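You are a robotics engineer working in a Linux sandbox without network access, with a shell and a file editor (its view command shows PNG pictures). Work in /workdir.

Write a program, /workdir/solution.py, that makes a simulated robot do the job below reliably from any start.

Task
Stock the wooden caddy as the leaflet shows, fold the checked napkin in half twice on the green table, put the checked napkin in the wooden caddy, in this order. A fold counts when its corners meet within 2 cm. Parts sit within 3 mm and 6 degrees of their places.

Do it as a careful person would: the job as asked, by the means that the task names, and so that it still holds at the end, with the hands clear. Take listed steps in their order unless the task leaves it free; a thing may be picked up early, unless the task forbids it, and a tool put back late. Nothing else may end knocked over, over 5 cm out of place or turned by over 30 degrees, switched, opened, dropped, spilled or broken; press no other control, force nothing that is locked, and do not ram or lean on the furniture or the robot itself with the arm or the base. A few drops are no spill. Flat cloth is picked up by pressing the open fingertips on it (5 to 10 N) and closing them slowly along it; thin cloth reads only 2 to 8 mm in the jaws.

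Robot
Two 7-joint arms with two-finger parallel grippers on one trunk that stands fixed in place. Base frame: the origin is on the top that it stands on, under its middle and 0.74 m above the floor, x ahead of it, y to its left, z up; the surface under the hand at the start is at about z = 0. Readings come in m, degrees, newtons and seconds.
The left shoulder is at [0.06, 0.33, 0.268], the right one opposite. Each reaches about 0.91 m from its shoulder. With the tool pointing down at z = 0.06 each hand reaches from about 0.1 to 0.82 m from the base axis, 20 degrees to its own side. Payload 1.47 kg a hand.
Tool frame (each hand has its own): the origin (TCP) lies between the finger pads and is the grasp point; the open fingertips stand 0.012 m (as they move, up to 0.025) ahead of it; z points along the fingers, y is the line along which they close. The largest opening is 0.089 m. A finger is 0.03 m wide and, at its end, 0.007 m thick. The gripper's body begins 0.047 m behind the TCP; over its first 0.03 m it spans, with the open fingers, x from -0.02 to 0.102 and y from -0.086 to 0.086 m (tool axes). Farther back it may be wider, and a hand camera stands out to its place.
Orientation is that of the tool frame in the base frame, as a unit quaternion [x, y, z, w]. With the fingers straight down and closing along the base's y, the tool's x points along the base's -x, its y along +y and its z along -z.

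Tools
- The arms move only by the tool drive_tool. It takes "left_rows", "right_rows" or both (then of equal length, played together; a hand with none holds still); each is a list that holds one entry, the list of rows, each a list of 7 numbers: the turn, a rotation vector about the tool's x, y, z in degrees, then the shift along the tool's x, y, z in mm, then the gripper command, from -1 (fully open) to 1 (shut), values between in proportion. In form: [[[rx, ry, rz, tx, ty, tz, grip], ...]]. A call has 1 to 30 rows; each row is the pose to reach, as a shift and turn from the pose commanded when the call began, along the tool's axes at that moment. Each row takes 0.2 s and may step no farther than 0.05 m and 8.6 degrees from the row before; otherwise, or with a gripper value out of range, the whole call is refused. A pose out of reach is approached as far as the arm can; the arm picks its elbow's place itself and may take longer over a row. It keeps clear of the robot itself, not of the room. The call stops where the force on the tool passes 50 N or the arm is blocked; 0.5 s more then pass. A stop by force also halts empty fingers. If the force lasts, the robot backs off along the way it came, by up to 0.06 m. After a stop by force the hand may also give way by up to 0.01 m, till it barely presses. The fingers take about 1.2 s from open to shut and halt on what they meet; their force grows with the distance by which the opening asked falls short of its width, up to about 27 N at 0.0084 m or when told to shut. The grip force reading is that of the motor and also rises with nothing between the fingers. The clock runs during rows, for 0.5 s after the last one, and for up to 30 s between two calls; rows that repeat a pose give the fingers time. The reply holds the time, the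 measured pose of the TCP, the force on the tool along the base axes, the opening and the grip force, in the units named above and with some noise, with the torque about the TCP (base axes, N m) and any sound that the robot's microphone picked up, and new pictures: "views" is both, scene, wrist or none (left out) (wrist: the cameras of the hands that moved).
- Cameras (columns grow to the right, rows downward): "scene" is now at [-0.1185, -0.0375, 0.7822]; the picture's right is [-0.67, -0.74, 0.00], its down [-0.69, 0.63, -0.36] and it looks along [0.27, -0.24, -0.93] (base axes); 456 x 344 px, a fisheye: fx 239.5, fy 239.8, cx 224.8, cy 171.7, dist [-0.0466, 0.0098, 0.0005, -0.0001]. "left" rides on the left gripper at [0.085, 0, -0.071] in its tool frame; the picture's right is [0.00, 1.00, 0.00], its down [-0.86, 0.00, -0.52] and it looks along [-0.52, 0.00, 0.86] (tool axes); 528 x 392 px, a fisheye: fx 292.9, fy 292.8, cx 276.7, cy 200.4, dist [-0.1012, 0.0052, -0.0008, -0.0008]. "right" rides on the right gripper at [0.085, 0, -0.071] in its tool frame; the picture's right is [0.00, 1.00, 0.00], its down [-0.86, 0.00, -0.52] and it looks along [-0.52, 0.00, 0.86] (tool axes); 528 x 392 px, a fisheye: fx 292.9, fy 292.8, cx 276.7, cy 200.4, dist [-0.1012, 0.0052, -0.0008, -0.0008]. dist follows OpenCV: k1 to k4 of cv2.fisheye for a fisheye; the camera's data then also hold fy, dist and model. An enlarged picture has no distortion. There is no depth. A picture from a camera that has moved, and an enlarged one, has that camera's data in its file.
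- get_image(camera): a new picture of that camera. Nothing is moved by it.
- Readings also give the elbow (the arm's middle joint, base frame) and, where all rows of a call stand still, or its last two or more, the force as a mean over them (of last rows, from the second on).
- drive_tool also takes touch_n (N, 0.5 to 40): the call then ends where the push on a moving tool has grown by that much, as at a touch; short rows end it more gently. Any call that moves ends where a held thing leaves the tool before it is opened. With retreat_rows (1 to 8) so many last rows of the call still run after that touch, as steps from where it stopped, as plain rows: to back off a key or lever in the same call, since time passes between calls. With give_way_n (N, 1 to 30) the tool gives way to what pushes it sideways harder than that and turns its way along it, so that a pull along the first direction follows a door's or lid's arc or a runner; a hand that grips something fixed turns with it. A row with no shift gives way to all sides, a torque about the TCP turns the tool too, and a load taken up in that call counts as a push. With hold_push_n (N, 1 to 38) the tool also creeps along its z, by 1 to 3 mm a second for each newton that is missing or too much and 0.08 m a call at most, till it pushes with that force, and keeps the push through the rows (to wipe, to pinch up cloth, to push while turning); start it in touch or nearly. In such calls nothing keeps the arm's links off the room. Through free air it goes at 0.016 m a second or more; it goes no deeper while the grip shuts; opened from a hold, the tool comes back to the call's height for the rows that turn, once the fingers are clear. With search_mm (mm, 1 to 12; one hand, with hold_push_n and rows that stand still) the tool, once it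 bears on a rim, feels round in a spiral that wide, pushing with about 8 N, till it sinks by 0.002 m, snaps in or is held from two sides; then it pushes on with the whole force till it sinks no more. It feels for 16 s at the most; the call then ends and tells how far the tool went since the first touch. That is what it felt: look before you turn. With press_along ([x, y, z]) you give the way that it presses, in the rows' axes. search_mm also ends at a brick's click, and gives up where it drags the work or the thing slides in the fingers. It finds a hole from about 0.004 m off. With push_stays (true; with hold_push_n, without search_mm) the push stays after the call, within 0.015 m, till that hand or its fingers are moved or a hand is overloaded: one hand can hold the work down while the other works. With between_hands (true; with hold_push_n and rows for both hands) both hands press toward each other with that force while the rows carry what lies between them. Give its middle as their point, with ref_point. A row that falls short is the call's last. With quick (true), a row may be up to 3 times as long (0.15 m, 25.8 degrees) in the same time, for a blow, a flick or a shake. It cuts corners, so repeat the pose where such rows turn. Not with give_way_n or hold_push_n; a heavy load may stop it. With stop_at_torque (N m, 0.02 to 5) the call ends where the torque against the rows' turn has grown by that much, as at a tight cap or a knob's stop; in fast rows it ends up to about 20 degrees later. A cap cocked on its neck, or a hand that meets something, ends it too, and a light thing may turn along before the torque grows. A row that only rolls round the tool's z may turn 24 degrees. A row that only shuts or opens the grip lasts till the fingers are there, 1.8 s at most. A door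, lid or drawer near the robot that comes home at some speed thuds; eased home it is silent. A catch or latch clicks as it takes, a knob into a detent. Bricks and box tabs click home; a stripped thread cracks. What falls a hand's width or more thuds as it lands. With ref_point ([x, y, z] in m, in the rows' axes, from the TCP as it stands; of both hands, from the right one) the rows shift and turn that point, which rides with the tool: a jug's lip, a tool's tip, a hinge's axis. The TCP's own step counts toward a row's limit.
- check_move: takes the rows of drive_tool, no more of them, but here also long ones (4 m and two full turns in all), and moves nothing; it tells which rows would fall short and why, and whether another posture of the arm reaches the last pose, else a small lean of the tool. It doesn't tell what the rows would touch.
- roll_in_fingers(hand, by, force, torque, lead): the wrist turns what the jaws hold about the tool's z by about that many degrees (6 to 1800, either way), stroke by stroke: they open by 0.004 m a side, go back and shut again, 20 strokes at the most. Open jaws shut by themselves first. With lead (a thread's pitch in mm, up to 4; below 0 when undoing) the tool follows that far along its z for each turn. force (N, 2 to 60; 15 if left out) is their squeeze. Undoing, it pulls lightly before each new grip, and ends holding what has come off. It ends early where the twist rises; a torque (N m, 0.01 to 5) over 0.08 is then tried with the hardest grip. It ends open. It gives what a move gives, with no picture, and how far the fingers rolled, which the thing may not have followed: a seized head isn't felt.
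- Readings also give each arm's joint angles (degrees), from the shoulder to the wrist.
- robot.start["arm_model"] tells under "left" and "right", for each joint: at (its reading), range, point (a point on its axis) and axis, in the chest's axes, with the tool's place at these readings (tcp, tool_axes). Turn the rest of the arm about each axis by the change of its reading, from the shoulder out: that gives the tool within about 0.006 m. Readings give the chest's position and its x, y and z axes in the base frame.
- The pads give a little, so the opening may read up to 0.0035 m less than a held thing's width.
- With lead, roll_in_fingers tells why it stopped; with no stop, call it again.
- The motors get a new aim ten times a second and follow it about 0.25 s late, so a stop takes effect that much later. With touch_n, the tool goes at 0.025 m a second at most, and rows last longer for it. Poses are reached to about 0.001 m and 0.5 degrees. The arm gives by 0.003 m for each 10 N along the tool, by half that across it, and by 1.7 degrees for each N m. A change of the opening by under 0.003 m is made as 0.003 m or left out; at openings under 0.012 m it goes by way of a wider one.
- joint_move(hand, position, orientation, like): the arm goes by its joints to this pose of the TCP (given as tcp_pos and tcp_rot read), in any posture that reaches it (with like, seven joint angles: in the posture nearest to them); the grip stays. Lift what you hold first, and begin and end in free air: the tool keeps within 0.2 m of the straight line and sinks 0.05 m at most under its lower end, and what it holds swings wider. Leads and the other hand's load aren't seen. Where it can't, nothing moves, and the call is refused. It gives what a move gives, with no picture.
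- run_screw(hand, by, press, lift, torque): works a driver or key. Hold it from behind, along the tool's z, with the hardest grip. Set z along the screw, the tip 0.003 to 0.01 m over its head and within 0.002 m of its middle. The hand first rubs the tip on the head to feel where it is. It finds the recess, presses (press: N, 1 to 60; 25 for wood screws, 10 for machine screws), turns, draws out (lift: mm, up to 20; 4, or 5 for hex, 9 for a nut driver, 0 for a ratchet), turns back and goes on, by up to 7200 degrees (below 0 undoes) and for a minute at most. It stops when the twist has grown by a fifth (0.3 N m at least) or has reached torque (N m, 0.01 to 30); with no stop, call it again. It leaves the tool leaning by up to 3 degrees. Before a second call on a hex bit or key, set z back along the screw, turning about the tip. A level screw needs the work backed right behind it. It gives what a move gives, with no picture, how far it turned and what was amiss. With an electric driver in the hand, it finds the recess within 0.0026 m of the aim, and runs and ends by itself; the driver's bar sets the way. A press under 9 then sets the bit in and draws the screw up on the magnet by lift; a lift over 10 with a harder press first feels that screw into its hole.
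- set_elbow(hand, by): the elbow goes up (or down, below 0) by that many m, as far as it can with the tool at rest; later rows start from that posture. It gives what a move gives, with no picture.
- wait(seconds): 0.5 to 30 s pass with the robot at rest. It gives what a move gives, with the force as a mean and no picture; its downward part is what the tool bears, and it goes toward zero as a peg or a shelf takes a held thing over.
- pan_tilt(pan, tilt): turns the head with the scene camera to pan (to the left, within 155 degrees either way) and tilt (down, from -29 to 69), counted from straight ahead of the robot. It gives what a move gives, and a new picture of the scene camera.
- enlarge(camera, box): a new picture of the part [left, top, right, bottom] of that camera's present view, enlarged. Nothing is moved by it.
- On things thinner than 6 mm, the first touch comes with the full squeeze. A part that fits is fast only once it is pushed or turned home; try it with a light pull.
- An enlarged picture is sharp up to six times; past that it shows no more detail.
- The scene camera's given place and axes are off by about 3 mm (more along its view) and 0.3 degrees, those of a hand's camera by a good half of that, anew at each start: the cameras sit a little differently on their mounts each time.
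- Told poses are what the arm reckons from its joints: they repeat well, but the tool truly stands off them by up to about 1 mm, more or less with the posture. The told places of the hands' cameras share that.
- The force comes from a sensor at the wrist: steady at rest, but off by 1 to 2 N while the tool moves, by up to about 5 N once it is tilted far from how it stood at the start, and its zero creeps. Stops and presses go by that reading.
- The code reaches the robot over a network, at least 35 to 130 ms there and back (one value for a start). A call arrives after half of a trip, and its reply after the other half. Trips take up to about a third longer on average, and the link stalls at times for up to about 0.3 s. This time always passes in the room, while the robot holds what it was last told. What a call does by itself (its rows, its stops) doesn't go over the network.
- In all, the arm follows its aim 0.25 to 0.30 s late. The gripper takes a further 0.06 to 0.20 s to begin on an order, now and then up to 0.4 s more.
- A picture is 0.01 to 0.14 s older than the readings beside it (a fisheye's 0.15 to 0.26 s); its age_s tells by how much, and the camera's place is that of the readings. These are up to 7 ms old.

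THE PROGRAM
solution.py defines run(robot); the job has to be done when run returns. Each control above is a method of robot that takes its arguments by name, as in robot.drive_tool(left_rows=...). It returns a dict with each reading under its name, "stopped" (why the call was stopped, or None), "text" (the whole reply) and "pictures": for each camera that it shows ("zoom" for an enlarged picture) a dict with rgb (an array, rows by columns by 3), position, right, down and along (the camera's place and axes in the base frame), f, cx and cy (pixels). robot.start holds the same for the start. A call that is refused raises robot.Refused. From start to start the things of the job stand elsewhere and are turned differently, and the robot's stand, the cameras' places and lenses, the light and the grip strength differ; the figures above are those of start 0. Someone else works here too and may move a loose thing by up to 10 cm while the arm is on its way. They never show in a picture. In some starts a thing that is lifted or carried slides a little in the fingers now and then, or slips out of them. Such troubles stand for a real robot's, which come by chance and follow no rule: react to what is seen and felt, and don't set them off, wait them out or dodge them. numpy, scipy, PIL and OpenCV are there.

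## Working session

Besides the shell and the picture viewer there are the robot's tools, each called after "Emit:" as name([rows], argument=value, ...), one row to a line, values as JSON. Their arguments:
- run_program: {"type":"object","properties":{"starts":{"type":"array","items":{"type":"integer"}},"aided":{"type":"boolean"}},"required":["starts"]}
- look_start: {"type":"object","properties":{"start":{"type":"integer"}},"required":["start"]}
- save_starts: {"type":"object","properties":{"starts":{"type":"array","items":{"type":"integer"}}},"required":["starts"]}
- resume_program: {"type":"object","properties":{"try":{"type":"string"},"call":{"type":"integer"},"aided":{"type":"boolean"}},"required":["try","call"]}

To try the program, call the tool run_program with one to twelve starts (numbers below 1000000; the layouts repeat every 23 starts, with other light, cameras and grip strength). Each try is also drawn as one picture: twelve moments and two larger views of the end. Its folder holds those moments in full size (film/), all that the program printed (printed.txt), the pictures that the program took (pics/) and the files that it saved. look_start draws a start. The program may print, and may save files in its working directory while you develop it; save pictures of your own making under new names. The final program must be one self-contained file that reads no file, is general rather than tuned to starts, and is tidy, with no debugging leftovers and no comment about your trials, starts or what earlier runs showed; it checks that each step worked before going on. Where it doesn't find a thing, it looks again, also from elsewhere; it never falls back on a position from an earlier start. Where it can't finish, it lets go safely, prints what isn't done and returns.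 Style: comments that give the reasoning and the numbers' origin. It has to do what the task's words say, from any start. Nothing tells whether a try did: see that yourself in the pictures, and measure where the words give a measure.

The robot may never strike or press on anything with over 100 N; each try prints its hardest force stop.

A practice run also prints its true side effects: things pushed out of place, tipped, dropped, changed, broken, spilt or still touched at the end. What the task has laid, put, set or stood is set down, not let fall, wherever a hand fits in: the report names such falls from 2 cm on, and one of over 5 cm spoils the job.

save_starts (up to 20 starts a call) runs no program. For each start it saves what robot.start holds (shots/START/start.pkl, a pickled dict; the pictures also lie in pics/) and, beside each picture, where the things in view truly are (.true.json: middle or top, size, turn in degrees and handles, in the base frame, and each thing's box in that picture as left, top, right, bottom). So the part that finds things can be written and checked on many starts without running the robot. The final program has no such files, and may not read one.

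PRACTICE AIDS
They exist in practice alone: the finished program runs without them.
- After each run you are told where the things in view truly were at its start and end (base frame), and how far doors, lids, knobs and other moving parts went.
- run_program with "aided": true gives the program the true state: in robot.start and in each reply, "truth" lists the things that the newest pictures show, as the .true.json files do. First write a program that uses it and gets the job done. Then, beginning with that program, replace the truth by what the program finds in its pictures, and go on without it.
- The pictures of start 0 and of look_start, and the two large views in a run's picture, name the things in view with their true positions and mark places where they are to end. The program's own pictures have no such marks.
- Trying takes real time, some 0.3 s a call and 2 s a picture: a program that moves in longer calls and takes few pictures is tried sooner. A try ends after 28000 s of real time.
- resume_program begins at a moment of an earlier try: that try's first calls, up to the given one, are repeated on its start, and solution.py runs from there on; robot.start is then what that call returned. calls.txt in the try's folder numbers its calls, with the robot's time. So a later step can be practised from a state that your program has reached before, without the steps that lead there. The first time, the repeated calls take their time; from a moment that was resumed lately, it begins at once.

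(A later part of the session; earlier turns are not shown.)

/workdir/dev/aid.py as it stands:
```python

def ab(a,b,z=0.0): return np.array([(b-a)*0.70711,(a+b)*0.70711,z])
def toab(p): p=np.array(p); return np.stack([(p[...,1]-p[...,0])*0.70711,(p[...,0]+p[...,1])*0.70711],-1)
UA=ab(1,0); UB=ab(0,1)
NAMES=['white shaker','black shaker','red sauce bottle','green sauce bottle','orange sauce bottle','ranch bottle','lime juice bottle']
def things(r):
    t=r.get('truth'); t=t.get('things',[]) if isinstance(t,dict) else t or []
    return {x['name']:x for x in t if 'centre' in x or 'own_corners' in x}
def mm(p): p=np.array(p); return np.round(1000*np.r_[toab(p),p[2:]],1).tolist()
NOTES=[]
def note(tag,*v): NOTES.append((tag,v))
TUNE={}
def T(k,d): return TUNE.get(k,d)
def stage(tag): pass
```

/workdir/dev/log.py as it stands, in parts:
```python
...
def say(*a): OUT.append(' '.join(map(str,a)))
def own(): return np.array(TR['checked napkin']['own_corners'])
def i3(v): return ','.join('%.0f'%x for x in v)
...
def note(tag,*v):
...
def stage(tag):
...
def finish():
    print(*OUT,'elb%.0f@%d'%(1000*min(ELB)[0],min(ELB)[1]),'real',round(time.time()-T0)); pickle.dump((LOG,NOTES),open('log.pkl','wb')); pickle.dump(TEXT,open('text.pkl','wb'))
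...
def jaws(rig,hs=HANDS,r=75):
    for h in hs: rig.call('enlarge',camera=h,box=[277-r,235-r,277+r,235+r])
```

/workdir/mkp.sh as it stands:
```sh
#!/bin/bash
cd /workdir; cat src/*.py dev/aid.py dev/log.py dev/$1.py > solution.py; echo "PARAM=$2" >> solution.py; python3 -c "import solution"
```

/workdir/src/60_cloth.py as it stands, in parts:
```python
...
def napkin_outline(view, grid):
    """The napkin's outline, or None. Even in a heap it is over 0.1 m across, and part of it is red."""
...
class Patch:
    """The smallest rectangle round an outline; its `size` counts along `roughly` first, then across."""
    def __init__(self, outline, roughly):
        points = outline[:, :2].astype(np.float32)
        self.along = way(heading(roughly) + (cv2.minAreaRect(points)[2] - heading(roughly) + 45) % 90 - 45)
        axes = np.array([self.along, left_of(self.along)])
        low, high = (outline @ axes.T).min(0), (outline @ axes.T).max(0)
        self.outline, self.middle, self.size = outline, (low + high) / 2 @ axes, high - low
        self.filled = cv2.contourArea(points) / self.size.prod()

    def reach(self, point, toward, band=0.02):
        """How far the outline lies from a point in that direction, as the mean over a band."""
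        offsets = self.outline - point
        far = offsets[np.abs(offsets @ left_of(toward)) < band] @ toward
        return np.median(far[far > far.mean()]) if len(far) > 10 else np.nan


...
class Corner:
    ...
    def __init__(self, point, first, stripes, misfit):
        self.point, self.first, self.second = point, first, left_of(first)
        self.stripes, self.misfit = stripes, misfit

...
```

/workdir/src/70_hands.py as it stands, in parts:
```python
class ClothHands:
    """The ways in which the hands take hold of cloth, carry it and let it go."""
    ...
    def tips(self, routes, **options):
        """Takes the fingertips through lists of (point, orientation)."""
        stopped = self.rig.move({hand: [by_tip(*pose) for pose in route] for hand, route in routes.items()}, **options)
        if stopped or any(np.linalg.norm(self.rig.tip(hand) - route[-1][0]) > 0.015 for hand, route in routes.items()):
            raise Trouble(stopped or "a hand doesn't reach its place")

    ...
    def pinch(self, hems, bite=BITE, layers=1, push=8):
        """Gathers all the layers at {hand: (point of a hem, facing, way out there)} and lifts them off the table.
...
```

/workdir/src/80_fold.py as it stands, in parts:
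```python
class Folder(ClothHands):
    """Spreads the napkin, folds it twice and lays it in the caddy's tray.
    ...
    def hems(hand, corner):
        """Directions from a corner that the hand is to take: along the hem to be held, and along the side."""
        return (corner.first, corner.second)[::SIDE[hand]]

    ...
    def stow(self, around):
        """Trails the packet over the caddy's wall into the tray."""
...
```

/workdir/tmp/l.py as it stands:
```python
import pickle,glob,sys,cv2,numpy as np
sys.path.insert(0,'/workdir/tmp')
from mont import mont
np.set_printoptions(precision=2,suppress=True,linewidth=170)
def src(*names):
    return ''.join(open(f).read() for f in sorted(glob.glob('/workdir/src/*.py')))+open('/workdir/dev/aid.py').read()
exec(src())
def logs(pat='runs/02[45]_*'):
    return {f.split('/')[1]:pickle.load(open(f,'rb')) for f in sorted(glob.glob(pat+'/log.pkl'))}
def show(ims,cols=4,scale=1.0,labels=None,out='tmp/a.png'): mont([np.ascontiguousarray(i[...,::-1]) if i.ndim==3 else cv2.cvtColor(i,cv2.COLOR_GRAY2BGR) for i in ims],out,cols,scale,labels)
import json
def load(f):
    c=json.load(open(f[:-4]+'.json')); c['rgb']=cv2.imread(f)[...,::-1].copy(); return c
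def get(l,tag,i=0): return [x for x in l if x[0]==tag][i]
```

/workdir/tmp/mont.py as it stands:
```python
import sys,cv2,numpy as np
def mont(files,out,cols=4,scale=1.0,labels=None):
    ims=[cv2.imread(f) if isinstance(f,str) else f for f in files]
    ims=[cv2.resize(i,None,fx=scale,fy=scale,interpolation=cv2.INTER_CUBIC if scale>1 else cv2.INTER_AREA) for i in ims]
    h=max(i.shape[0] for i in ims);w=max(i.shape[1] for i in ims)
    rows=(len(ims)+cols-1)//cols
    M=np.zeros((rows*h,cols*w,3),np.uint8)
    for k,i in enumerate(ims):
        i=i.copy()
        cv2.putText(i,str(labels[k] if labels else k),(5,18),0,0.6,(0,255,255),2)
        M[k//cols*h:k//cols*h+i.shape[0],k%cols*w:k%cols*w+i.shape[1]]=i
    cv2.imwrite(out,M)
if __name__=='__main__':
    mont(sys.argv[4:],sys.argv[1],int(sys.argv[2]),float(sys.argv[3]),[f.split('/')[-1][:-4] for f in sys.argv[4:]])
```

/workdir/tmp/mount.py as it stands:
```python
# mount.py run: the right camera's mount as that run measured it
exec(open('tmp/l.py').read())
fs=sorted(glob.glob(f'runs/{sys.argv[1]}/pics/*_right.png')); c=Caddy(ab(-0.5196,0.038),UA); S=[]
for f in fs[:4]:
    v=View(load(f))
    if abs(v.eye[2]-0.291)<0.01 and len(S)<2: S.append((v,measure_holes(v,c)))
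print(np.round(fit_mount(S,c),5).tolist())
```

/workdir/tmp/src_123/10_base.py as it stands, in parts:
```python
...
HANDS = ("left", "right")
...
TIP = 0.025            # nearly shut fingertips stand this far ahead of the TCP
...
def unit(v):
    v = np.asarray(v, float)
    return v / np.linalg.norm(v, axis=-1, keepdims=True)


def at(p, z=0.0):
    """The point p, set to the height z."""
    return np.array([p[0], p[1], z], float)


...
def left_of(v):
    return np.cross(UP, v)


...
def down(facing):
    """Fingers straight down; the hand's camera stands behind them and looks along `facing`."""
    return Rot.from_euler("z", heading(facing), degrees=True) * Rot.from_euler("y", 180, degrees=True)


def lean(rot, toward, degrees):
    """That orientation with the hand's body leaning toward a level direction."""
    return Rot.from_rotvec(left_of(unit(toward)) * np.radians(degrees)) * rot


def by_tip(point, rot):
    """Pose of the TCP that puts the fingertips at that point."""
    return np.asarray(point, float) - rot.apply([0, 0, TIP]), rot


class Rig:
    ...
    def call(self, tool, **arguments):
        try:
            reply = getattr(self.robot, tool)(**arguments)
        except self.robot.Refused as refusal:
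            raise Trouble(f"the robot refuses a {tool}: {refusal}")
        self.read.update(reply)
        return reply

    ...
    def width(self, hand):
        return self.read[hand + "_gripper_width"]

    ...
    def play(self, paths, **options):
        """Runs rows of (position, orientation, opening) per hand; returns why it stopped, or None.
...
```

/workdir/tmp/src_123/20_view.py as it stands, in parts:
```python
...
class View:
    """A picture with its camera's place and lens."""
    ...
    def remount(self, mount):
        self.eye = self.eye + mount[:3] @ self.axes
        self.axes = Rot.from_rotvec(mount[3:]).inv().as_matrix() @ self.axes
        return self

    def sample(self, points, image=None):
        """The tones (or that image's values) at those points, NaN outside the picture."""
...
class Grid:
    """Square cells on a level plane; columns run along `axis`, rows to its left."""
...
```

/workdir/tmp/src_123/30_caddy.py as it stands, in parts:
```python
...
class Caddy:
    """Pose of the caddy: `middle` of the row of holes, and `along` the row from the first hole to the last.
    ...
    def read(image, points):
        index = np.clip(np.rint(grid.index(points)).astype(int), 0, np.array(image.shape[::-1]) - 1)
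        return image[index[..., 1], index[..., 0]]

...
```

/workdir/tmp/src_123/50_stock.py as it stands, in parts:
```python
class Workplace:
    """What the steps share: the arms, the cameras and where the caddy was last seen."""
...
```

```bash
cd /workdir && cat dev/log.py; cat dev/e24.py dev/e28.py; for s in 165 166 169 172 164; do tail -16 runs/123_start$s/calls.txt | tr '\n' ' '; echo; done
```

```text
import pickle,traceback
import time; T0=time.time(); ELB=[]; LOG=[]; TR={}; RIG=[]; OUT=[]; TEXT=[]
_call=Rig.call
def call(s,tool,**kw):
    RIG[:]=[s]
    r=_call(s,tool,**kw); TR.update(things(r))
    TEXT.append((tool,{k:v for k,v in kw.items() if 'rows' not in k},[len(v[0]) for k,v in kw.items() if k.endswith('_rows')],r['text'],{h:(mm(s.pos(h)),s.read[h+'_joint angles'],s.width(h)) for h in HANDS}))
    for c,p in (r.get('pictures') or {}).items(): LOG.append((c,p,things(r),{h:(s.pos(h),s.rot(h).as_quat()) for h in HANDS}))
    if 'leant' in r['text']: say(f'LEANT@{len(TEXT)}')
    if 'short by' in r['text']: say(f'short@{len(TEXT)}')
    if tool=='drive_tool' and 'hold_push_n' not in kw and min(np.linalg.norm(s.force(h)) for h in HANDS)>4.5: say(f'TOUCH@{len(TEXT)}')
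    ELB.append((toab(r.get('right_elbow',[0,0,0]))[1],len(TEXT)))
    if 'search_mm' in kw: say('search')
    elif r.get('stopped') and 'touch_n' not in kw: say('STOP',r['stopped'][:70])
    return r
Rig.call=call
def say(*a): OUT.append(' '.join(map(str,a)))
def own(): return np.array(TR['checked napkin']['own_corners'])
def i3(v): return ','.join('%.0f'%x for x in v)
def err(p):
    if 'checked napkin' not in TR: return i3(mm(p)[:2])
    return p
def near(p):
    C=own(); k=np.argmin(np.linalg.norm(C-p,axis=1)); return f'{k}:{i3(mm(p-C[k])[:2])}'
def note(tag,*v):
    NOTES.append((tag,[vars(x) if hasattr(x,'__dict__') else x for x in v],len(LOG)))
    aided='checked napkin' in TR
    if tag=='pinch': say(f'{v[0][0]}w{v[1]*1000:.1f}[{i3(np.array(v[2])[::2]*1000)}:{v[3]*1000:.1f}]')
    elif tag=='width': say(f'D{v[0]*1000:.0f}')
    elif tag=='corner': say(f'c{v[0][0]}({v[2]:.2f} {v[4]:.2f})')
    elif tag=='end': say(f'e{v[0][0]}({near(v[1]) if aided and v[0]=="right" else ""} {v[2]:.2f} {i3(v[3][:2])})')
    elif tag=='free': say(f'f({near(v[1]) if aided else ""} {v[2]:.2f} {i3(v[4][:2])})')
    elif tag=='top': say(f't({near(v[1]) if aided else ""} {v[2]:.2f} g{i3(mm(v[3])[:2])})')
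    elif tag=='halves': say('H',i3(np.ravel(v[0])*1000))
    elif tag=='patch': say(f'P({i3(v[0].size*1000)} {v[0].filled:.2f})')
    elif tag=='mid': say('mid',i3(mm(v[1]-own()[2:].mean(0))[:2]) if aided else '')
    elif tag=='wood': say(f'W({i3(v[0].size*1000)})')
    elif tag in ('corners','stands'): pass
    else: say(tag,*v)
def stage(tag):
    if 'checked napkin' not in TR: return
    RIG[0].call('get_image',camera='scene'); C=own(); NOTES.append((tag,C,len(LOG)))
    g=max(np.linalg.norm(C[i]-C[j]) for i in range(4) for j in range(i))
    if tag=='laid' and C[:,2].max()>0.05 and np.linalg.norm(C[0]-C[3])>0.1: return
    if tag in ('pinched2','hung','laid2','over2'): say(f'\n {tag}',i3(mm(C[3]-C[0])),i3(mm(C[2]-C[1])),'J%.0f'%RIG[0].read['right_joint angles'][6],'|')
    elif tag in ('clasped','lifted'): say(tag[0].upper(),i3([1000*(C[k]-RIG[0].tip('right'))@UA for k in (3,0,2,1)]))
    elif g>0.1: say(f'\n {tag}@{len(TEXT)} {i3(mm(C[3]-C[0])[:2])} {i3(mm(C[2]-C[1])[:2])} |')
    else: say(f'\n {tag}@{len(TEXT)} '+' '.join(i3(mm(C[k]-C[1])[:2]) for k in (2,3,0))+f' M{1000*g:.0f} |')
def finish():
    print(*OUT,'elb%.0f@%d'%(1000*min(ELB)[0],min(ELB)[1]),'real',round(time.time()-T0)); pickle.dump((LOG,NOTES),open('log.pkl','wb')); pickle.dump(TEXT,open('text.pkl','wb'))
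def resumed(robot):
    w=Workplace(robot); w.rig.call('wait',seconds=0.5); w.rig.call('get_image',camera='scene'); LOG.clear()
    for h in HANDS: w.rig.opening[h]=0 if w.rig.width(h)<0.011 else w.rig.width(h)
    w.caddy=Caddy(ab(-0.5196,0.038),UA)
    return w,Folder(w)
def jaws(rig,hs=HANDS,r=75):
    for h in hs: rig.call('enlarge',camera=h,box=[277-r,235-r,277+r,235+r])

def run(robot):
    try:
        w,f=resumed(robot) if False else (None,None)
        w=Workplace(robot); rig=w.rig; say(robot.start['text'][-700:])
        for h in HANDS: rig.opening[h]=0
        w.caddy=Caddy(ab(-0.5196,0.038),UA)
        f=Folder.__new__(Folder); ClothHands.__init__(f,w); f.near,f.far='right','left'; f.out=UB; f.side=UA; f.lead=-UA
        out=rig.facing('right'); back=left_of(out)
        now=at(rig.tip('left')+rig.tip('right'))/2; middle=now+0.1*back; drop=f.DROP
        f.grips={h:(at(rig.tip(h)-now),rig.rot(h)) for h in HANDS}
        f.way_back=[at(middle-a*back,z) for a,z in [(0.38, drop + 0.05), (0.35, drop), (0.25, drop - 0.04), (0.15, 0.16), (0.06, 0.07), (0.02, 0.03)]]
        say(mm(middle),mm(back))
        for h in HANDS: w.look(h)
        try: f.carry([at(now,drop+0.045)]+f.way_back)
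        except Trouble as e: say('T',e)
        for h in HANDS: w.look(h)
        rig.call('get_image',camera='scene')
    except Exception: say(traceback.format_exc()[-600:])
    finish()

def run(robot):
    try:
        w=Workplace(robot); rig=w.rig; rig.call('get_image',camera='scene'); rig.call('get_image',camera='right'); LOG.clear(); TUNE.update(PARAM)
        for h in HANDS: rig.opening[h]=rig.width(h)
        w.caddy=Caddy(ab(-0.5196,0.038),UA); w.mount['right']=np.array(PARAM['mount'])
        f=Folder.__new__(Folder); ClothHands.__init__(f,w); f.near,f.far='right','left'; f.out=UB; f.side=UA; f.lead=-UA
        f.stow(at(own().mean(0))-0.08*UA+0.08*UB)
    except Trouble as e: say('TROUBLE',e)
    except Exception: say(traceback.format_exc()[-600:])
    finish()
260 434.9 s drive_tool 261 438.7 s joint_move 262 441.4 s drive_tool 263 441.5 s get_image 264 444.3 s drive_tool 265 444.4 s get_image 266 446.7 s drive_tool 267 449.0 s drive_tool 268 453.1 s drive_tool 269 453.9 s drive_tool 270 455.6 s drive_tool 271 460.5 s drive_tool 272 462.5 s drive_tool 273 463.6 s drive_tool 274 465.5 s drive_tool 275 465.6 s get_image 
244 387.6 s drive_tool 245 391.3 s joint_move 246 394.0 s drive_tool 247 394.2 s get_image 248 397.0 s drive_tool 249 397.1 s get_image 250 399.5 s drive_tool 251 401.7 s drive_tool 252 405.2 s drive_tool 253 406.1 s drive_tool 254 407.1 s drive_tool 255 412.0 s drive_tool 256 414.0 s drive_tool 257 415.1 s drive_tool 258 417.0 s drive_tool 259 417.1 s get_image 
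254 425.4 s drive_tool 255 429.2 s joint_move 256 431.9 s drive_tool 257 432.0 s get_image 258 434.8 s drive_tool 259 435.0 s get_image 260 437.3 s drive_tool 261 439.6 s drive_tool 262 443.0 s drive_tool 263 444.1 s drive_tool 264 445.1 s drive_tool 265 450.0 s drive_tool 266 452.1 s drive_tool 267 453.3 s drive_tool 268 455.1 s drive_tool 269 455.3 s get_image 
253 393.2 s drive_tool 254 397.0 s joint_move 255 399.8 s drive_tool 256 399.9 s get_image 257 402.8 s drive_tool 258 403.0 s get_image 259 405.3 s drive_tool 260 407.6 s drive_tool 261 410.8 s drive_tool 262 411.7 s drive_tool 263 412.8 s drive_tool 264 417.9 s drive_tool 265 419.9 s drive_tool 266 421.1 s drive_tool 267 422.9 s drive_tool 268 423.1 s get_image 
242 381.8 s drive_tool 243 385.5 s joint_move 244 388.1 s drive_tool 245 388.3 s get_image 246 391.0 s drive_tool 247 391.1 s get_image 248 393.5 s drive_tool 249 395.8 s drive_tool 250 399.4 s drive_tool 251 400.3 s drive_tool 252 401.4 s drive_tool 253 406.6 s drive_tool 254 408.6 s drive_tool 255 409.7 s drive_tool 256 411.6 s drive_tool 257 411.7 s get_image 
```

```bash
cd /workdir && grep -ho "fold2@.*" -A0 runs/12[02]_*/printed.txt | cut -c1-200 | head -30; for s in 165 166 169 172; do python3 tmp/mount.py 123_start$s; done
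```

```text
fold2@141 -7,-10 -6,-12 -3,-6 M14 | W(290,313) tray [-2.5, -1.9, 0.0] 0.4 P(172,175 0.89) rw6.1[-2:2.5] 
--
fold2@137 -4,-8 -4,-6 -2,-2 M9 | W(291,314) tray [0.0, -1.5, 0.0] 0.3 P(171,174 0.90) rw6.1[4:2.5] 
--
fold2@142 -7,-11 -4,-6 -4,-6 M13 | W(288,313) tray [-1.4, -1.5, 0.0] 0.2 P(171,178 0.89) rw5.3[4:2.5] 
--
fold2@138 -6,-10 5,-5 5,-4 M12 | W(290,314) tray [-0.7, -1.5, 0.0] 0.3 P(171,176 0.90) rw4.8[8:2.5] 
--
fold2@136 -4,-7 4,1 5,1 M12 | W(291,314) tray [-1.4, -1.5, 0.0] 0.4 P(169,175 0.90) rw4.8[1:2.5] 
--
fold2@145 -7,-10 -1,-4 -1,-4 M12 | W(290,314) tray [0.7, -0.1, 0.0] 0.4 P(171,177 0.91) rw5.9[5:2.5] 
--
fold2@124 -5,-9 -2,-8 0,-4 M10 | W(290,313) tray [0.7, -1.5, 0.0] -0.0 P(171,175 0.92) rw5.2[12:2.5] 
--
fold2@114 -4,-6 -2,-5 -1,-4 M7 | W(291,313) tray [-1.4, -3.0, 0.0] 0.0 P(170,174 0.91) rw3.5[16,3:2.0] 
--
fold2@128 -4,-8 -2,-5 -1,-1 M9 | W(291,314) tray [-1.4, -1.5, 0.0] 0.2 P(171,174 0.90) rw4.9[6:2.5] 
--
fold2@145 -6,-11 -4,-8 -3,-6 M12 | W(290,313) tray [-0.7, -1.5, 0.0] 0.2 P(170,177 0.89) rw4.9[2:2.5] 
--
fold2@130 -4,-8 1,-12 1,-10 M12 | W(290,314) tray [3.5, -1.5, 0.0] 0.8 P(170,175 0.93) rw4.8[6:2.5] 
--
fold2@135 -5,-9 -4,-8 -2,-4 M10 | W(290,313) tray [0.7, -1.5, 0.0] 0.4 P(171,175 0.91) rw5.3[7:2.5] 
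--
fold2@128 -5,-8 -1,-6 -1,-6 M9 | W(290,313) tray [0.7, -0.1, 0.0] 0.9 P(169,174 0.92) rw4.9[-7:2.5] 
--
fold2@127 -4,-9 1,-4 -1,-3 M10 | W(291,314) tray [0.0, -0.1, 0.0] -0.1 P(169,175 0.92) rw4.8[18,-0:1.9] 
--
fold2@116 -4,-8 1,-4 -1,-3 M9 | W(290,314) tray [0.7, -1.5, 0.0] 0.6 P(172,175 0.92) rw5.2[-0:2.5] 
--
[0.00042, 0.00017, 0.00344, -0.00081, 0.0003, 6e-05]
[0.0006, 0.00132, -0.00223, -0.00185, 0.00066, 0.00021]
[-4e-05, 0.00166, 0.00258, -0.00103, 0.00019, 0.00012]
[0.00107, -0.00034, -0.00109, 9e-05, 0.00089, 0.00021]
```

```bash
cd /workdir && grep -n "def look" -A12 src/30_caddy.py | head -50; grep -n "class Patch" -A32 src/60_cloth.py
```

```text
34:class Patch:
35-    """The smallest rectangle round an outline; its `size` counts along `roughly` first, then across."""
36-
37-    def __init__(self, outline, roughly):
38-        points = outline[:, :2].astype(np.float32)
39-        self.along = way(heading(roughly) + (cv2.minAreaRect(points)[2] - heading(roughly) + 45) % 90 - 45)
40-        axes = np.array([self.along, left_of(self.along)])
41-        low, high = (outline @ axes.T).min(0), (outline @ axes.T).max(0)
42-        self.outline, self.middle, self.size = outline, (low + high) / 2 @ axes, high - low
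43-        self.filled = cv2.contourArea(points) / self.size.prod()
44-
45-    def reach(self, point, toward, band=0.02):
46-        """How far the outline lies from a point in that direction, as the mean over a band."""
47-        offsets = self.outline - point
48-        far = offsets[np.abs(offsets @ left_of(toward)) < band] @ toward
49-        return np.median(far[far > far.mean()]) if len(far) > 10 else np.nan
50-
51-
52-def table_edge(view, napkin):
53-    """A point on the table's edge beyond the napkin, and the way out there."""
54-    grid = Grid(at(napkin), 0.5, 0.004)
55-    tones = view.sample(grid.points)
56-    green = (np.abs(np.nan_to_num(tones[..., :2], nan=1)).max(-1) < 0.07).astype(np.uint8)
57-    outline = largest_outline(grid, cv2.medianBlur(green, 7))
58-    best, edge = 40, None                                   # at least 40 cells of straight edge
59-    for out in map(way, heading(napkin) + np.arange(-80, 80, 0.5)):
60-        far = outline @ out
61-        points = outline[far > far.max() - 0.008]
62-        # The picture's own border is no edge: there has to be floor in sight beyond it.
63-        points = points[view.sample(points + 0.04 * out)[:, 2] > -1.5]
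64-        if len(points) > best:
65-            best, edge = len(points), points
66-    if edge is None:
```

```bash
cd /workdir && grep -n "class Workplace" -A45 src/*.py | cut -d- -f3- | head -70
```

```text
src/50_stock.py:3:class Workplace:
    """What the steps share: the arms, the cameras and where the caddy was last seen."""

    # Out of the head camera's way and over free table, clear of the leaflet's height (0.265 m) on the right.
    PARK = {"left": np.array([0.36, 0.30, 0.24]), "right": np.array([0.42, -0.36, 0.34])}
    HEAD_POSES = [(0, 69), (-50, 60), (50, 60), (-100, 60), (100, 60)]      # the first covers both arms' reach

    def __init__(self, robot):
        self.rig = Rig(robot)
        self.mount = {hand: np.zeros(6) for hand in HANDS}
        self.caddy = None

    def look(self, hand):
        return View(self.rig.call("get_image", camera=hand)["pictures"][hand]).remount(self.mount[hand])

    def look_with_head(self, pan, tilt):
        self.rig.call("pan_tilt", pan=pan, tilt=tilt)
        self.rig.call("wait", seconds=0.5)                  # pictures lag, and the head has to be at rest
        return View(self.rig.call("get_image", camera="scene")["pictures"]["scene"])

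    def unfold_arms(self):
        """From any posture into the elbow-up one. A joint move may sag by 5 cm, so it starts high."""
        self.rig.move({hand: [(at(self.rig.pos(hand), 0.38), self.rig.rot(hand))] for hand in HANDS})
        for hand in HANDS:
            self.rig.swing(hand, at(self.PARK[hand], 0.38), way(180))

    def park(self):
        """Up till the fingertips clear the bottles, then by the joints, since the wrists may have to unwind."""
        rig = self.rig
        rig.move({hand: [(at(rig.pos(hand), max(0.22, rig.pos(hand)[2])), rig.rot(hand))] for hand in HANDS})
        if apart(rig.pos("left"), rig.pos("right")) < 0.3:  # too near each other to turn
            first = min(HANDS, key=lambda hand: apart(rig.pos(hand), self.PARK[hand]))
            rig.go(first, self.PARK[first])
        for hand in HANDS:
            rig.swing(hand, self.PARK[hand], way(150))

    def find_caddy(self, first=0):
        """Finds the caddy by its empty holes, to about a centimetre."""
        roughly = self.caddy and self.caddy.along
        reach = Grid([0.35, 0, BLOCK_TOP], (0.55, 0.8), 0.002)
        views = chain(map(self.look, HANDS[::-1] if self.caddy else ()),
                      (self.look_with_head(*pose) for pose in self.HEAD_POSES), map(self.look, HANDS))
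        for view in views:
            caddy = search_caddy(view, reach, first, roughly)
            if caddy:
                self.caddy = caddy
```

```bash
cd /workdir && cat > dev/e30.py <<'E'

def xpinch(self, hems, bite=0.04, layers=1, push=8):
    rig, wide = self.rig, bite + 0.006
    push=T('push',8); bias=T('bias',0.0)
    rise = dict.fromkeys(hems, T('rise',0.0025))
    def rot(hand, opening):
        _, facing, out = hems[hand]
        return lean(down(facing), out, min(12, np.degrees(rise[hand] / (opening + 0.009))))
    self.tips({hand: [(at(point + (wide / 2 - bite) * out, z), rot(hand, wide)) for z in (0.06, 0.025, 0.009)]
               for hand, (point, _, out) in hems.items()}, opening=wide, rest=2)
    free = {hand: (rig.force(hand), rig.torque(hand)) for hand in hems}
    log = {hand: [] for hand in hems}
    def where(hand):
        out=hems[hand][2]
        force, torque = rig.force(hand) - free[hand][0], rig.torque(hand) - free[hand][1]
        return -(torque @ left_of(out) + TIP * force @ out) / max(force[2], 4), force
    for count in (8, 4, 4, 4, 4, 4):
        rig.play({hand: [(*by_tip(rig.tip(hand), rot(hand, wide)), wide)] * count for hand in hems}, hold_push_n=push)
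        even = True
        for hand, (_, _, out) in hems.items():
            outward,_=where(hand)
            log[hand] += [outward, 0]
            if abs(outward-bias*wide) > T('tol',0.2) * wide:
                rise[hand] -= 0.03 * (outward-bias*wide)
                even = False
        if even: break
    if T('film',0): jaws(rig,['right'],110)
    paths = {}
    for hand, (_, _, out) in hems.items():
        tip, give = rig.tip(hand), rig.rot(hand) * rot(hand, wide).inv()
        rows = [(*by_tip(tip - (wide - opening) * T('still',0.5) * out, give * rot(hand, opening)), opening)
                for opening in np.linspace(wide, self.NARROW, int(wide / T('rate',0.0045)))]
        paths[hand] = rows[1:] + [(*rows[-1][:2], 0)] * 2
    if T('film',0):
        P=paths['right']; n=T('film',0)
        for k in range(0,len(P),n):
            rig.play({'right':P[k:k+n]}, hold_push_n=push); o,f=where('right'); say(f"<{rig.width('right')*1000:.0f}:{o*1000:.0f},{f[2]:.0f}>"); jaws(rig,['right'],110)
    else: rig.play(paths, hold_push_n=push)
    self.tips({hand: [(at(rig.tip(hand), 0.01), down(facing))] for hand, (_, facing, _) in hems.items()})
    for hand in hems: note('pinch', hand, rig.width(hand), log[hand], rise[hand])
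    jaws(rig,['right'],110)
ClothHands.pinch=xpinch
def run(robot):
    try:
        w=Workplace(robot); rig=w.rig; TUNE.update(PARAM)
        for h in HANDS: rig.opening[h]=rig.width(h)
        w.caddy=Caddy(ab(-0.5196,0.038),UA); w.mount['right']=np.array(PARAM['mount'])
        f=Folder.__new__(Folder); ClothHands.__init__(f,w); f.near,f.far='right','left'; f.out=UB; f.side=UA; f.lead=-UA
        look=f.look_at_tray; n=[0]
        def lk():
            n[0]+=1
            return look() if n[0]>1 else None
        f.look_at_tray=lk
        def take(around):
            hand='right'; aside,bite=T('aside',0.03),T('bite',0.052)
            view=View(robot.start['pictures']['right']).remount(w.mount['right'])
            packet=Patch(napkin_outline(view,Grid(at(rig.tip(hand),0.006),0.3,0.001)),f.lead); note('patch',packet)
            rig.call('get_image',camera='right'); stage('before')
            around, lead = packet.middle, packet.along
            facing = left_of(lead) * -np.sign(left_of(lead) @ f.out)
            spot = around - aside * facing
            f.pinch({hand: (spot + packet.reach(spot, lead) * lead, facing, lead)}, bite, 4)
            stage('pinched'); say('A',i3(toab(own())[:,0]*1000-toab(around)[0]*1000))
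            f.grips={hand:(-2/3*aside*facing,down(facing))}; return lead,bite
        f.take_packet=take
        lo=f.let_out
        def let_out(*a):
            jaws(rig,['right'],180); stage('carried'); say('W%.1f'%(rig.width('right')*1000)); lo(*a)
        f.let_out=let_out
        f.stow(None)
    except Trouble as e: say('TROUBLE',e)
    except Exception: say(traceback.format_exc()[-600:])
    finish()
E
cat > tmp/mounts.py <<'E'
M={165:[0.00042, 0.00017, 0.00344, -0.00081, 0.0003, 6e-05],166:[0.0006, 0.00132, -0.00223, -0.00185, 0.00066, 0.00021],169:[-4e-05, 0.00166, 0.00258, -0.00103, 0.00019, 0.00012],172:[0.00107, -0.00034, -0.00109, 9e-05, 0.00089, 0.00021]}
E
cat > sp.sh <<'E'
#!/bin/bash
# sp.sh start "k=v,..."
cd /workdir; ./mkp.sh ${3:-e30} "dict(mount=$(python3 -c "exec(open('tmp/mounts.py').read());print(M[$1])"),$2)"
E
chmod +x sp.sh; ./sp.sh 165 ""
```

```text
(no output)
```

Emit:
resume_program(try="123_start165", call=265, aided=true)

```text
start 165: the program ran to its end; ended at 462 s after 12 calls; force stops 0; side effects: napkin is still touched; picture: runs/124_start165/film.png
truly, at the start (base frame, m): white shaker middle [0.717, -0.297, 0.048], turned 135.0 degrees; black shaker middle [0.674, -0.419, 0.048], turned 135.0 degrees; red sauce bottle middle [0.552, -0.462, 0.055], turned 135.0 degrees; green sauce bottle middle [0.729, -0.364, 0.055], turned 135.0 degrees; orange sauce bottle middle [0.607, -0.407, 0.055], turned 135.0 degrees; ranch bottle middle [0.662, -0.352, 0.055], turned 135.0 degrees; lime juice bottle middle [0.619, -0.474, 0.055], turned 135.0 degrees; checked napkin middle [0.194, 0.027, 0.014], its own corners [[0.247, 0.031, 0.001], [0.231, -0.055, 0.004], [0.12, -0.092, 0.001], [0.168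, 0.155, 0.001]], 35% lying open; green table top [0.214, -0.26, 0.0], turned 135.0 degrees; wooden caddy top [0.508, -0.227, 0.006], turned 135.0 degrees; wooden caddy middle [0.486, -0.249, 0.015], turned 135.0 degrees; table caddy leaflet middle [0.186, -0.633, 0.133], turned 132.0 degrees; bottle board middle [0.654, -0.399, 0.004], turned 135.0 degrees
truly, at the end (base frame, m): white shaker middle [0.478, -0.425, 0.048], turned 136.0 degrees; black shaker middle [0.45, -0.396, 0.048], turned 139.0 degrees; red sauce bottle middle [0.421, -0.368, 0.055], turned 142.0 degrees; green sauce bottle middle [0.393, -0.339, 0.055], turned 141.0 degrees; orange sauce bottle middle [0.364, -0.311, 0.055], turned 135.0 degrees; ranch bottle middle [0.337, -0.283, 0.055], turned 135.0 degrees; lime juice bottle middle [0.309, -0.254, 0.055], turned 136.0 degrees; checked napkin middle [0.499, -0.206, 0.013], its own corners [[0.393, -0.184, 0.008], [0.392, -0.176, 0.007], [0.387, -0.186, 0.007], [0.402, -0.2, 0.01]], 23% lying open; green table top [0.214, -0.26, 0.0], turned 135.0 degrees; wooden caddy top [0.507, -0.226, 0.006], turned 135.0 degrees; wooden caddy middle [0.485, -0.248, 0.015], turned 135.0 degrees; bottle board middle [0.654, -0.399, 0.004], turned 135.0 degrees; soup bowl middle [0.368, 0.679, 0.194], turned -135.0 degrees
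P(171,178 0.93) 
 before@2 -7,-11 2,-6 3,-6 M13 | rw4.1[13,9:2.1] 
 pinched@9 -9,-11 -6,0 4,-5 M14 | A 79,75,66,70 TROUBLE the robot refuses a enlarge: 415 is not a number from 0 to 392 elb-65@10 real 1023
```

```bash
cd /workdir && sed -i "s/jaws(rig,\['right'\],180)/jaws(rig,['right'],150)/" dev/e30.py && ./sp.sh 165 "film=2"
```

```text
(no output)
```

Emit:
resume_program(try="123_start165", call=265, aided=true)

```text
start 165: the program ran to its end; ended at 473 s after 31 calls; force stops 0; side effects: none; picture: runs/125_start165/film.png
truly, at the start (base frame, m): white shaker middle [0.717, -0.297, 0.048], turned 135.0 degrees; black shaker middle [0.674, -0.419, 0.048], turned 135.0 degrees; red sauce bottle middle [0.552, -0.462, 0.055], turned 135.0 degrees; green sauce bottle middle [0.729, -0.364, 0.055], turned 135.0 degrees; orange sauce bottle middle [0.607, -0.407, 0.055], turned 135.0 degrees; ranch bottle middle [0.662, -0.352, 0.055], turned 135.0 degrees; lime juice bottle middle [0.619, -0.474, 0.055], turned 135.0 degrees; checked napkin middle [0.194, 0.027, 0.014], its own corners [[0.247, 0.031, 0.001], [0.231, -0.055, 0.004], [0.12, -0.092, 0.001], [0.168, 0.155, 0.001]], 35% lying open; green table top [0.214, -0.26, 0.0], turned 135.0 degrees; wooden caddy top [0.508, -0.227, 0.006], turned 135.0 degrees; wooden caddy middle [0.486, -0.249, 0.015], turned 135.0 degrees; table caddy leaflet middle [0.186, -0.633, 0.133], turned 132.0 degrees; bottle board middle [0.654, -0.399, 0.004], turned 135.0 degrees
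truly, at the end (base frame, m): white shaker middle [0.478, -0.425, 0.048], turned 136.0 degrees; black shaker middle [0.45, -0.396, 0.048], turned 139.0 degrees; red sauce bottle middle [0.421, -0.368, 0.055], turned 142.0 degrees; green sauce bottle middle [0.393, -0.339, 0.055], turned 141.0 degrees; orange sauce bottle middle [0.364, -0.311, 0.055], turned 135.0 degrees; ranch bottle middle [0.337, -0.283, 0.055], turned 135.0 degrees; lime juice bottle middle [0.309, -0.254, 0.055], turned 136.0 degrees; checked napkin middle [0.5, -0.21, 0.011], its own corners [[0.39, -0.189, 0.008], [0.393, -0.185, 0.007], [0.387, -0.192, 0.007], [0.396, -0.203, 0.009]], 25% lying open; green table top [0.214, -0.26, 0.0], turned 135.0 degrees; wooden caddy top [0.507, -0.226, 0.006], turned 135.0 degrees; wooden caddy middle [0.485, -0.248, 0.015], turned 135.0 degrees; bottle board middle [0.654, -0.399, 0.004], turned 135.0 degrees; soup bowl middle [0.368, 0.679, 0.194], turned -135.0 degrees
P(171,177 0.93) 
 before@2 -7,-11 2,-6 3,-6 M13 | <51:3,9> <43:9,10> <34:12,10> <25:8,9> <16:-1,9> <12:-3,8> <12:-4,16> rw11.9[2:2.5] 
 pinched@22 -8,-10 1,-4 3,-6 M13 | A 78,75,67,76 
 carried@26 -1,-9 -15,-11 -1,-5 M18 | W2.7 
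 tray@29 -1,-9 -15,-11 -1,-5 M18 | W(290,313) tray [-0.3, -2.0, 0.0] -0.4 room [17.5, 8.4, 6.0] [28. 13.] [0.168 0.17 ] elb-165@30 real 110
```

```bash
cd /workdir && cat > tmp/z.py <<'E'
# z.py runs cols scale : the zoom pictures of runs
exec(open('tmp/l.py').read())
import os
ims=[];tags=[]
for r in sys.argv[1].split(','):
    d=glob.glob(f'runs/{r}_*')[0]
    L,N=pickle.load(open(d+'/log.pkl','rb'))
    for i,(c,p,t,h) in enumerate(L):
        if c=='zoom' or (c=='right' and i>2): ims.append(cv2.resize(np.clip(np.array(p['rgb'])*1.5,0,255).astype(np.uint8),(400,400))); tags.append(f'{r} {i}')
show(ims,int(sys.argv[2]),float(sys.argv[3]),tags)
E
python3 tmp/z.py 125 4 1
```

```text
(no output)
```

View /workdir/tmp/a.png

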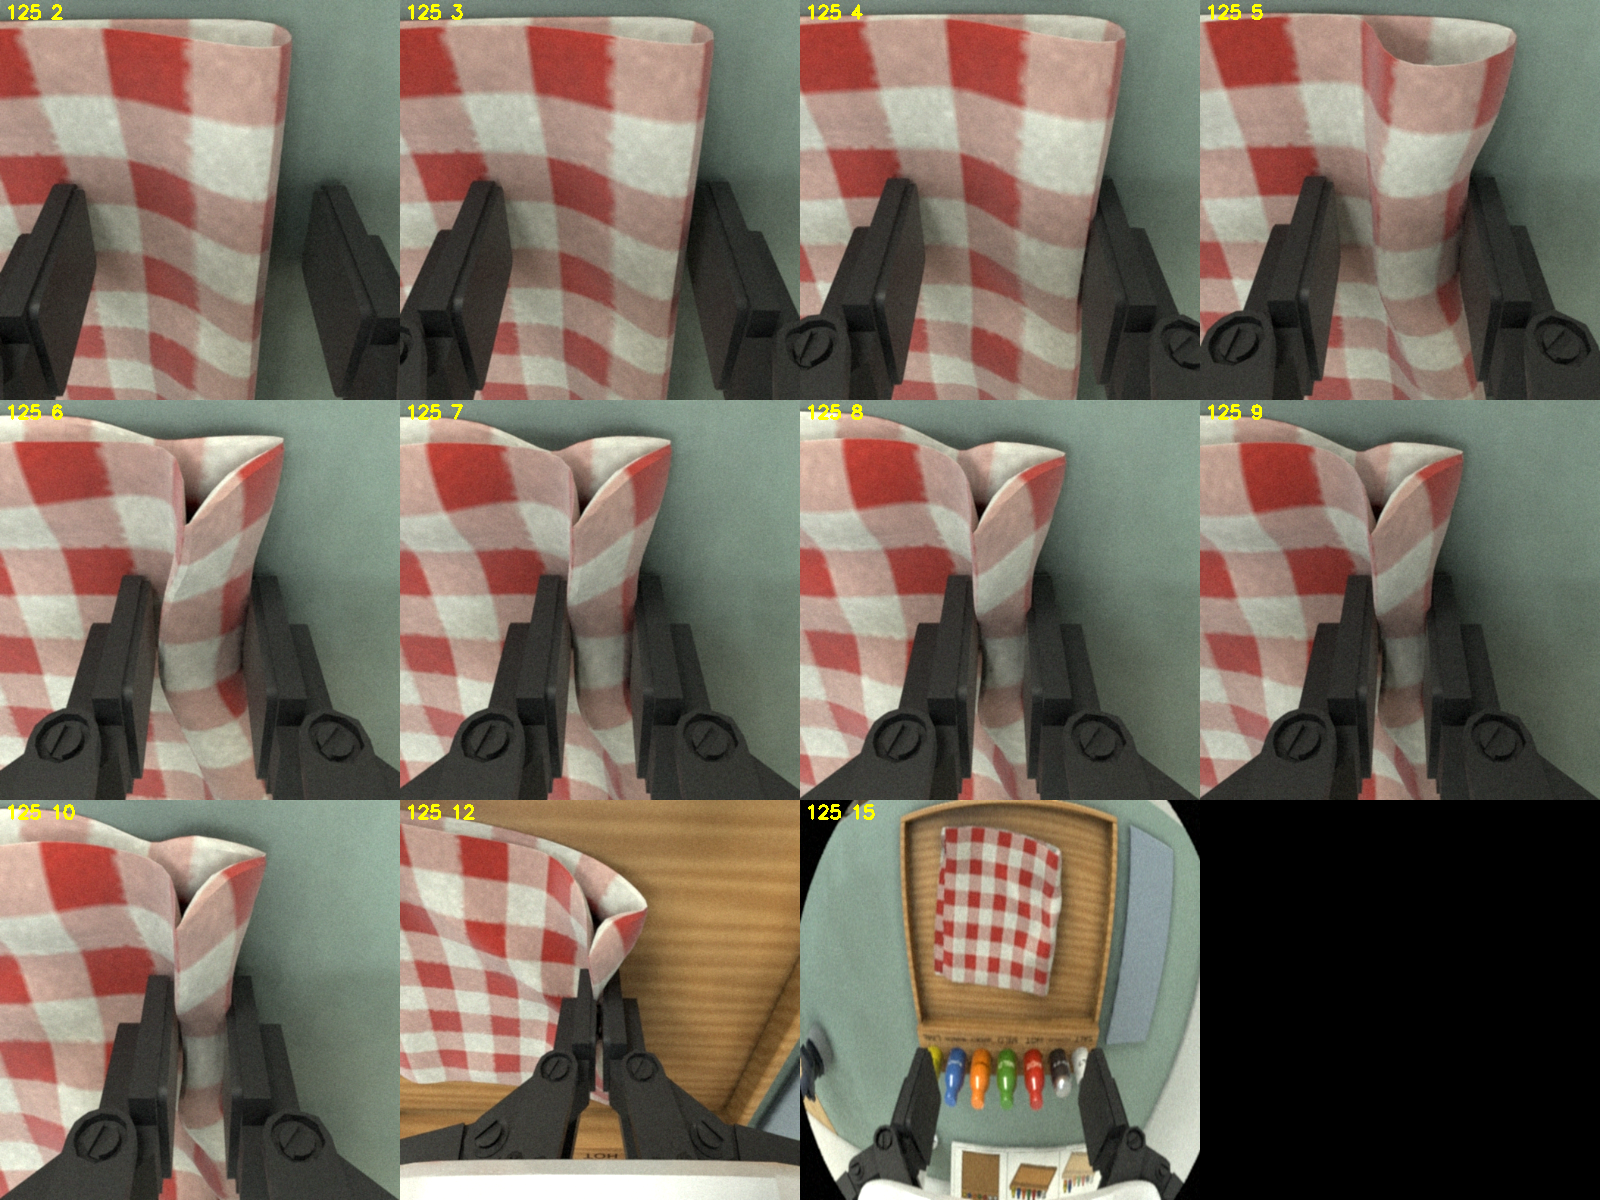

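```bash
cd /workdir && cat > tmp/bite.py <<'E'
exec(open('tmp/l.py').read())
exec(open('tmp/mounts.py').read())
d=glob.glob(f'runs/{sys.argv[1]}_*')[0]; L,N=pickle.load(open(d+'/log.pkl','rb')); m=np.array(M[int(d.split('start')[1])])
T=pickle.load(open(d+'/text.pkl','rb'))
for i,(c,p,t,h) in enumerate(L[:5]):
    if c not in('zoom','right'): continue
    v=View(p).remount(m); pos,q=h['right']; R=Rot.from_quat(q); tip=pos+R.apply([0,0,TIP]); y=R.apply([0,1,0])
    s=np.arange(-0.06,0.11,0.0005); res=[]
    for z in (0.003,0.006):
      for off in (-0.035,-0.025,0.0,0.03):
        P=at(tip+off*R.apply([1,0,0]),z)+s[:,None]*unit(at(y))
        t=v.sample(P); cl=(t[:,0]>0.12)
        res.append(round(1000*s[np.where(cl)[0].max()],1) if cl.any() else None)
    print(i,c,mm(tip),mm(y),res)
for t in T[2:7]: print(t[0],t[4]['right'][0],t[4]['right'][2])
E
python3 tmp/bite.py 125; sed -n 1,33p src/60_cloth.py; cat dev/e4.py
```

```text
0 right [-212.1, 247.5, 170.0] [-999.9, 13.9, 0.0] [np.float64(87.0), np.float64(87.5), np.float64(86.0), np.float64(85.5), np.float64(86.0), np.float64(86.5), np.float64(85.5), np.float64(84.5)]
2 zoom [-272.8, 287.5, -2.3] [-998.9, 31.0, -35.2] [np.float64(62.0), np.float64(53.5), np.float64(43.0), np.float64(21.0), np.float64(60.0), np.float64(57.0), np.float64(42.5), np.float64(20.0)]
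3 zoom [-271.2, 289.1, -1.0] [-999.1, 24.7, -35.2] [np.float64(57.0), np.float64(52.0), np.float64(35.0), np.float64(25.5), np.float64(61.5), np.float64(56.0), np.float64(38.5), np.float64(24.5)]
4 zoom [-266.0, 288.3, 0.2] [-998.4, 35.5, -45.1] [np.float64(55.5), np.float64(47.5), np.float64(31.5), np.float64(28.0), np.float64(58.0), np.float64(49.0), np.float64(38.5), np.float64(27.5)]
drive_tool [-274.6, 286.4, 34.6] 0.0581
drive_tool [-273.7, 287.4, 22.7] 0.0583
enlarge [-273.7, 287.4, 22.7] 0.0583
drive_tool [-272.1, 289.1, 24.0] 0.0508
enlarge [-272.1, 289.1, 24.0] 0.0508


# ---------------------------------------------------------------------------
# The napkin in pictures
# ---------------------------------------------------------------------------
NAPKIN, CHECK = 0.33, 0.0165           # its side and that of one check, measured on it
STRIPES, PLAIN = [(0, 0), (0, 1), (1, 0), (1, 1)], [(2, 2)]


def shades(view):
    """The picture as 0 for the ground and 2, 3, 4 for white, pink and red checks.

    Redness tells them apart in any shade; wood is as red as pink but yellower."""
    redness, blueness = view.tone[..., 0], view.tone[..., 1]
    cloth = np.clip((blueness + 0.12 * redness + 0.09) / 0.04, 0, 1)
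    return (np.interp(redness, [0.06, 0.21, 0.4, 0.72], [0, 2, 3, 4]) * cloth).astype(np.float32)


def largest_outline(grid, mask):
    """Outline of the mask's largest patch, as points; none if it is empty."""
    outlines = cv2.findContours(mask.astype(np.uint8), cv2.RETR_EXTERNAL, cv2.CHAIN_APPROX_NONE)[0]
    return grid.point(max(outlines, key=cv2.contourArea)[:, 0]) if outlines else np.zeros((0, 3))


def napkin_outline(view, grid):
    """The napkin's outline, or None. Even in a heap it is over 0.1 m across, and part of it is red."""
    shade = np.nan_to_num(view.sample(grid.points, shades(view)))
    near_red = cv2.dilate((shade > 3.5).astype(np.uint8), np.ones((int(4 * CHECK / grid.cell),) * 2))
    mask = cv2.medianBlur((shade > 1).astype(np.uint8), 5) & near_red
    outline = largest_outline(grid, mask)
    return outline if len(outline) and cv2.contourArea(outline[:, :2].astype(np.float32)) > 0.01 else None


def run(robot):
    try:
        w=Workplace(robot); w.unfold_arms(); w.find_caddy(); s=Stocker(w); s.calibrate()
        v=int(abs(robot.start['left_tcp_pos'][0])*1e4+robot.start['pictures']['scene']['f']*100)%len(PARAM); TUNE.update(PARAM[v]); say(PARAM[v])
        f=Folder(w); f.stow(f.fold())
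    except Trouble as e: say('TROUBLE',e)
    except Exception: say(traceback.format_exc()[-600:])
    finish()
```

```bash
cd /workdir && ./sp.sh 165 "bite=0.06"
```

```text
(no output)
```

Emit:
resume_program(try="123_start165", call=265, aided=true)

```text
start 165: the program ran to its end; ended at 467 s after 17 calls; force stops 0; side effects: none; picture: runs/126_start165/film.png
truly, at the start (base frame, m): white shaker middle [0.717, -0.297, 0.048], turned 135.0 degrees; black shaker middle [0.674, -0.419, 0.048], turned 135.0 degrees; red sauce bottle middle [0.552, -0.462, 0.055], turned 135.0 degrees; green sauce bottle middle [0.729, -0.364, 0.055], turned 135.0 degrees; orange sauce bottle middle [0.607, -0.407, 0.055], turned 135.0 degrees; ranch bottle middle [0.662, -0.352, 0.055], turned 135.0 degrees; lime juice bottle middle [0.619, -0.474, 0.055], turned 135.0 degrees; checked napkin middle [0.194, 0.027, 0.014], its own corners [[0.247, 0.031, 0.001], [0.231, -0.055, 0.004], [0.12, -0.092, 0.001], [0.168, 0.155, 0.001]], 35% lying open; green table top [0.214, -0.26, 0.0], turned 135.0 degrees; wooden caddy top [0.508, -0.227, 0.006], turned 135.0 degrees; wooden caddy middle [0.486, -0.249, 0.015], turned 135.0 degrees; table caddy leaflet middle [0.186, -0.633, 0.133], turned 132.0 degrees; bottle board middle [0.654, -0.399, 0.004], turned 135.0 degrees
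truly, at the end (base frame, m): white shaker middle [0.478, -0.425, 0.048], turned 136.0 degrees; black shaker middle [0.45, -0.396, 0.048], turned 139.0 degrees; red sauce bottle middle [0.421, -0.368, 0.055], turned 142.0 degrees; green sauce bottle middle [0.393, -0.339, 0.055], turned 141.0 degrees; orange sauce bottle middle [0.364, -0.311, 0.055], turned 135.0 degrees; ranch bottle middle [0.337, -0.283, 0.055], turned 135.0 degrees; lime juice bottle middle [0.309, -0.254, 0.055], turned 136.0 degrees; checked napkin middle [0.508, -0.235, 0.01], its own corners [[0.399, -0.227, 0.008], [0.4, -0.223, 0.008], [0.394, -0.226, 0.007], [0.4, -0.227, 0.009]], 25% lying open; green table top [0.214, -0.26, 0.0], turned 135.0 degrees; wooden caddy top [0.507, -0.226, 0.006], turned 135.0 degrees; wooden caddy middle [0.485, -0.248, 0.015], turned 135.0 degrees; bottle board middle [0.654, -0.399, 0.004], turned 135.0 degrees; soup bowl middle [0.368, 0.679, 0.194], turned -135.0 degrees
P(171,177 0.93) 
 before@2 -7,-11 2,-6 3,-6 M13 | rw5.1[3:2.5] 
 pinched@8 -7,-11 3,-3 3,-4 M13 | A 83,80,73,83 
 carried@12 3,-6 -2,-2 -2,-4 M6 | W5.1 
 tray@15 2,-6 -3,-3 -2,-4 M7 | W(290,314) tray [0.7, -1.5, 0.0] 0.0 room [-10.6, -1.9, 6.0] [43. 22.] [0.167 0.172] elb-163@16 real 116
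```

```bash
cd /workdir && ./sp.sh 165 "bite=0.052,bias=-0.2,tol=0.12,rise=0.0019,push=10"
```

```text
(no output)
```

Emit:
resume_program(try="123_start165", call=265, aided=true)

```text
start 165: the program ran to its end; ended at 466 s after 17 calls; force stops 0; side effects: none; picture: runs/127_start165/film.png
truly, at the start (base frame, m): white shaker middle [0.717, -0.297, 0.048], turned 135.0 degrees; black shaker middle [0.674, -0.419, 0.048], turned 135.0 degrees; red sauce bottle middle [0.552, -0.462, 0.055], turned 135.0 degrees; green sauce bottle middle [0.729, -0.364, 0.055], turned 135.0 degrees; orange sauce bottle middle [0.607, -0.407, 0.055], turned 135.0 degrees; ranch bottle middle [0.662, -0.352, 0.055], turned 135.0 degrees; lime juice bottle middle [0.619, -0.474, 0.055], turned 135.0 degrees; checked napkin middle [0.194, 0.027, 0.014], its own corners [[0.247, 0.031, 0.001], [0.231, -0.055, 0.004], [0.12, -0.092, 0.001], [0.168, 0.155, 0.001]], 35% lying open; green table top [0.214, -0.26, 0.0], turned 135.0 degrees; wooden caddy top [0.508, -0.227, 0.006], turned 135.0 degrees; wooden caddy middle [0.486, -0.249, 0.015], turned 135.0 degrees; table caddy leaflet middle [0.186, -0.633, 0.133], turned 132.0 degrees; bottle board middle [0.654, -0.399, 0.004], turned 135.0 degrees
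truly, at the end (base frame, m): white shaker middle [0.478, -0.425, 0.048], turned 136.0 degrees; black shaker middle [0.45, -0.396, 0.048], turned 139.0 degrees; red sauce bottle middle [0.421, -0.368, 0.055], turned 142.0 degrees; green sauce bottle middle [0.393, -0.339, 0.055], turned 141.0 degrees; orange sauce bottle middle [0.364, -0.311, 0.055], turned 135.0 degrees; ranch bottle middle [0.337, -0.283, 0.055], turned 135.0 degrees; lime juice bottle middle [0.309, -0.254, 0.055], turned 136.0 degrees; checked napkin middle [0.493, -0.203, 0.012], its own corners [[0.385, -0.189, 0.008], [0.383, -0.185, 0.007], [0.378, -0.195, 0.007], [0.389, -0.199, 0.009]], 24% lying open; green table top [0.214, -0.26, 0.0], turned 135.0 degrees; wooden caddy top [0.507, -0.226, 0.006], turned 135.0 degrees; wooden caddy middle [0.485, -0.248, 0.015], turned 135.0 degrees; bottle board middle [0.654, -0.399, 0.004], turned 135.0 degrees; soup bowl middle [0.368, 0.679, 0.194], turned -135.0 degrees
P(171,177 0.93) 
 before@2 -7,-11 2,-6 3,-6 M13 | rw10.8[-7:1.9] 
 pinched@8 -8,-11 4,-6 5,-5 M14 | A 74,69,62,74 
 carried@12 -4,-11 -13,-5 -4,-1 M14 | W10.8 
 tray@15 -4,-11 -14,-6 -4,-1 M15 | W(290,313) tray [-0.1, -2.2, 0.0] -0.3 room [26.8, 12.1, 6.0] [21. 15.] [0.174 0.169] elb-162@16 real 106
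```

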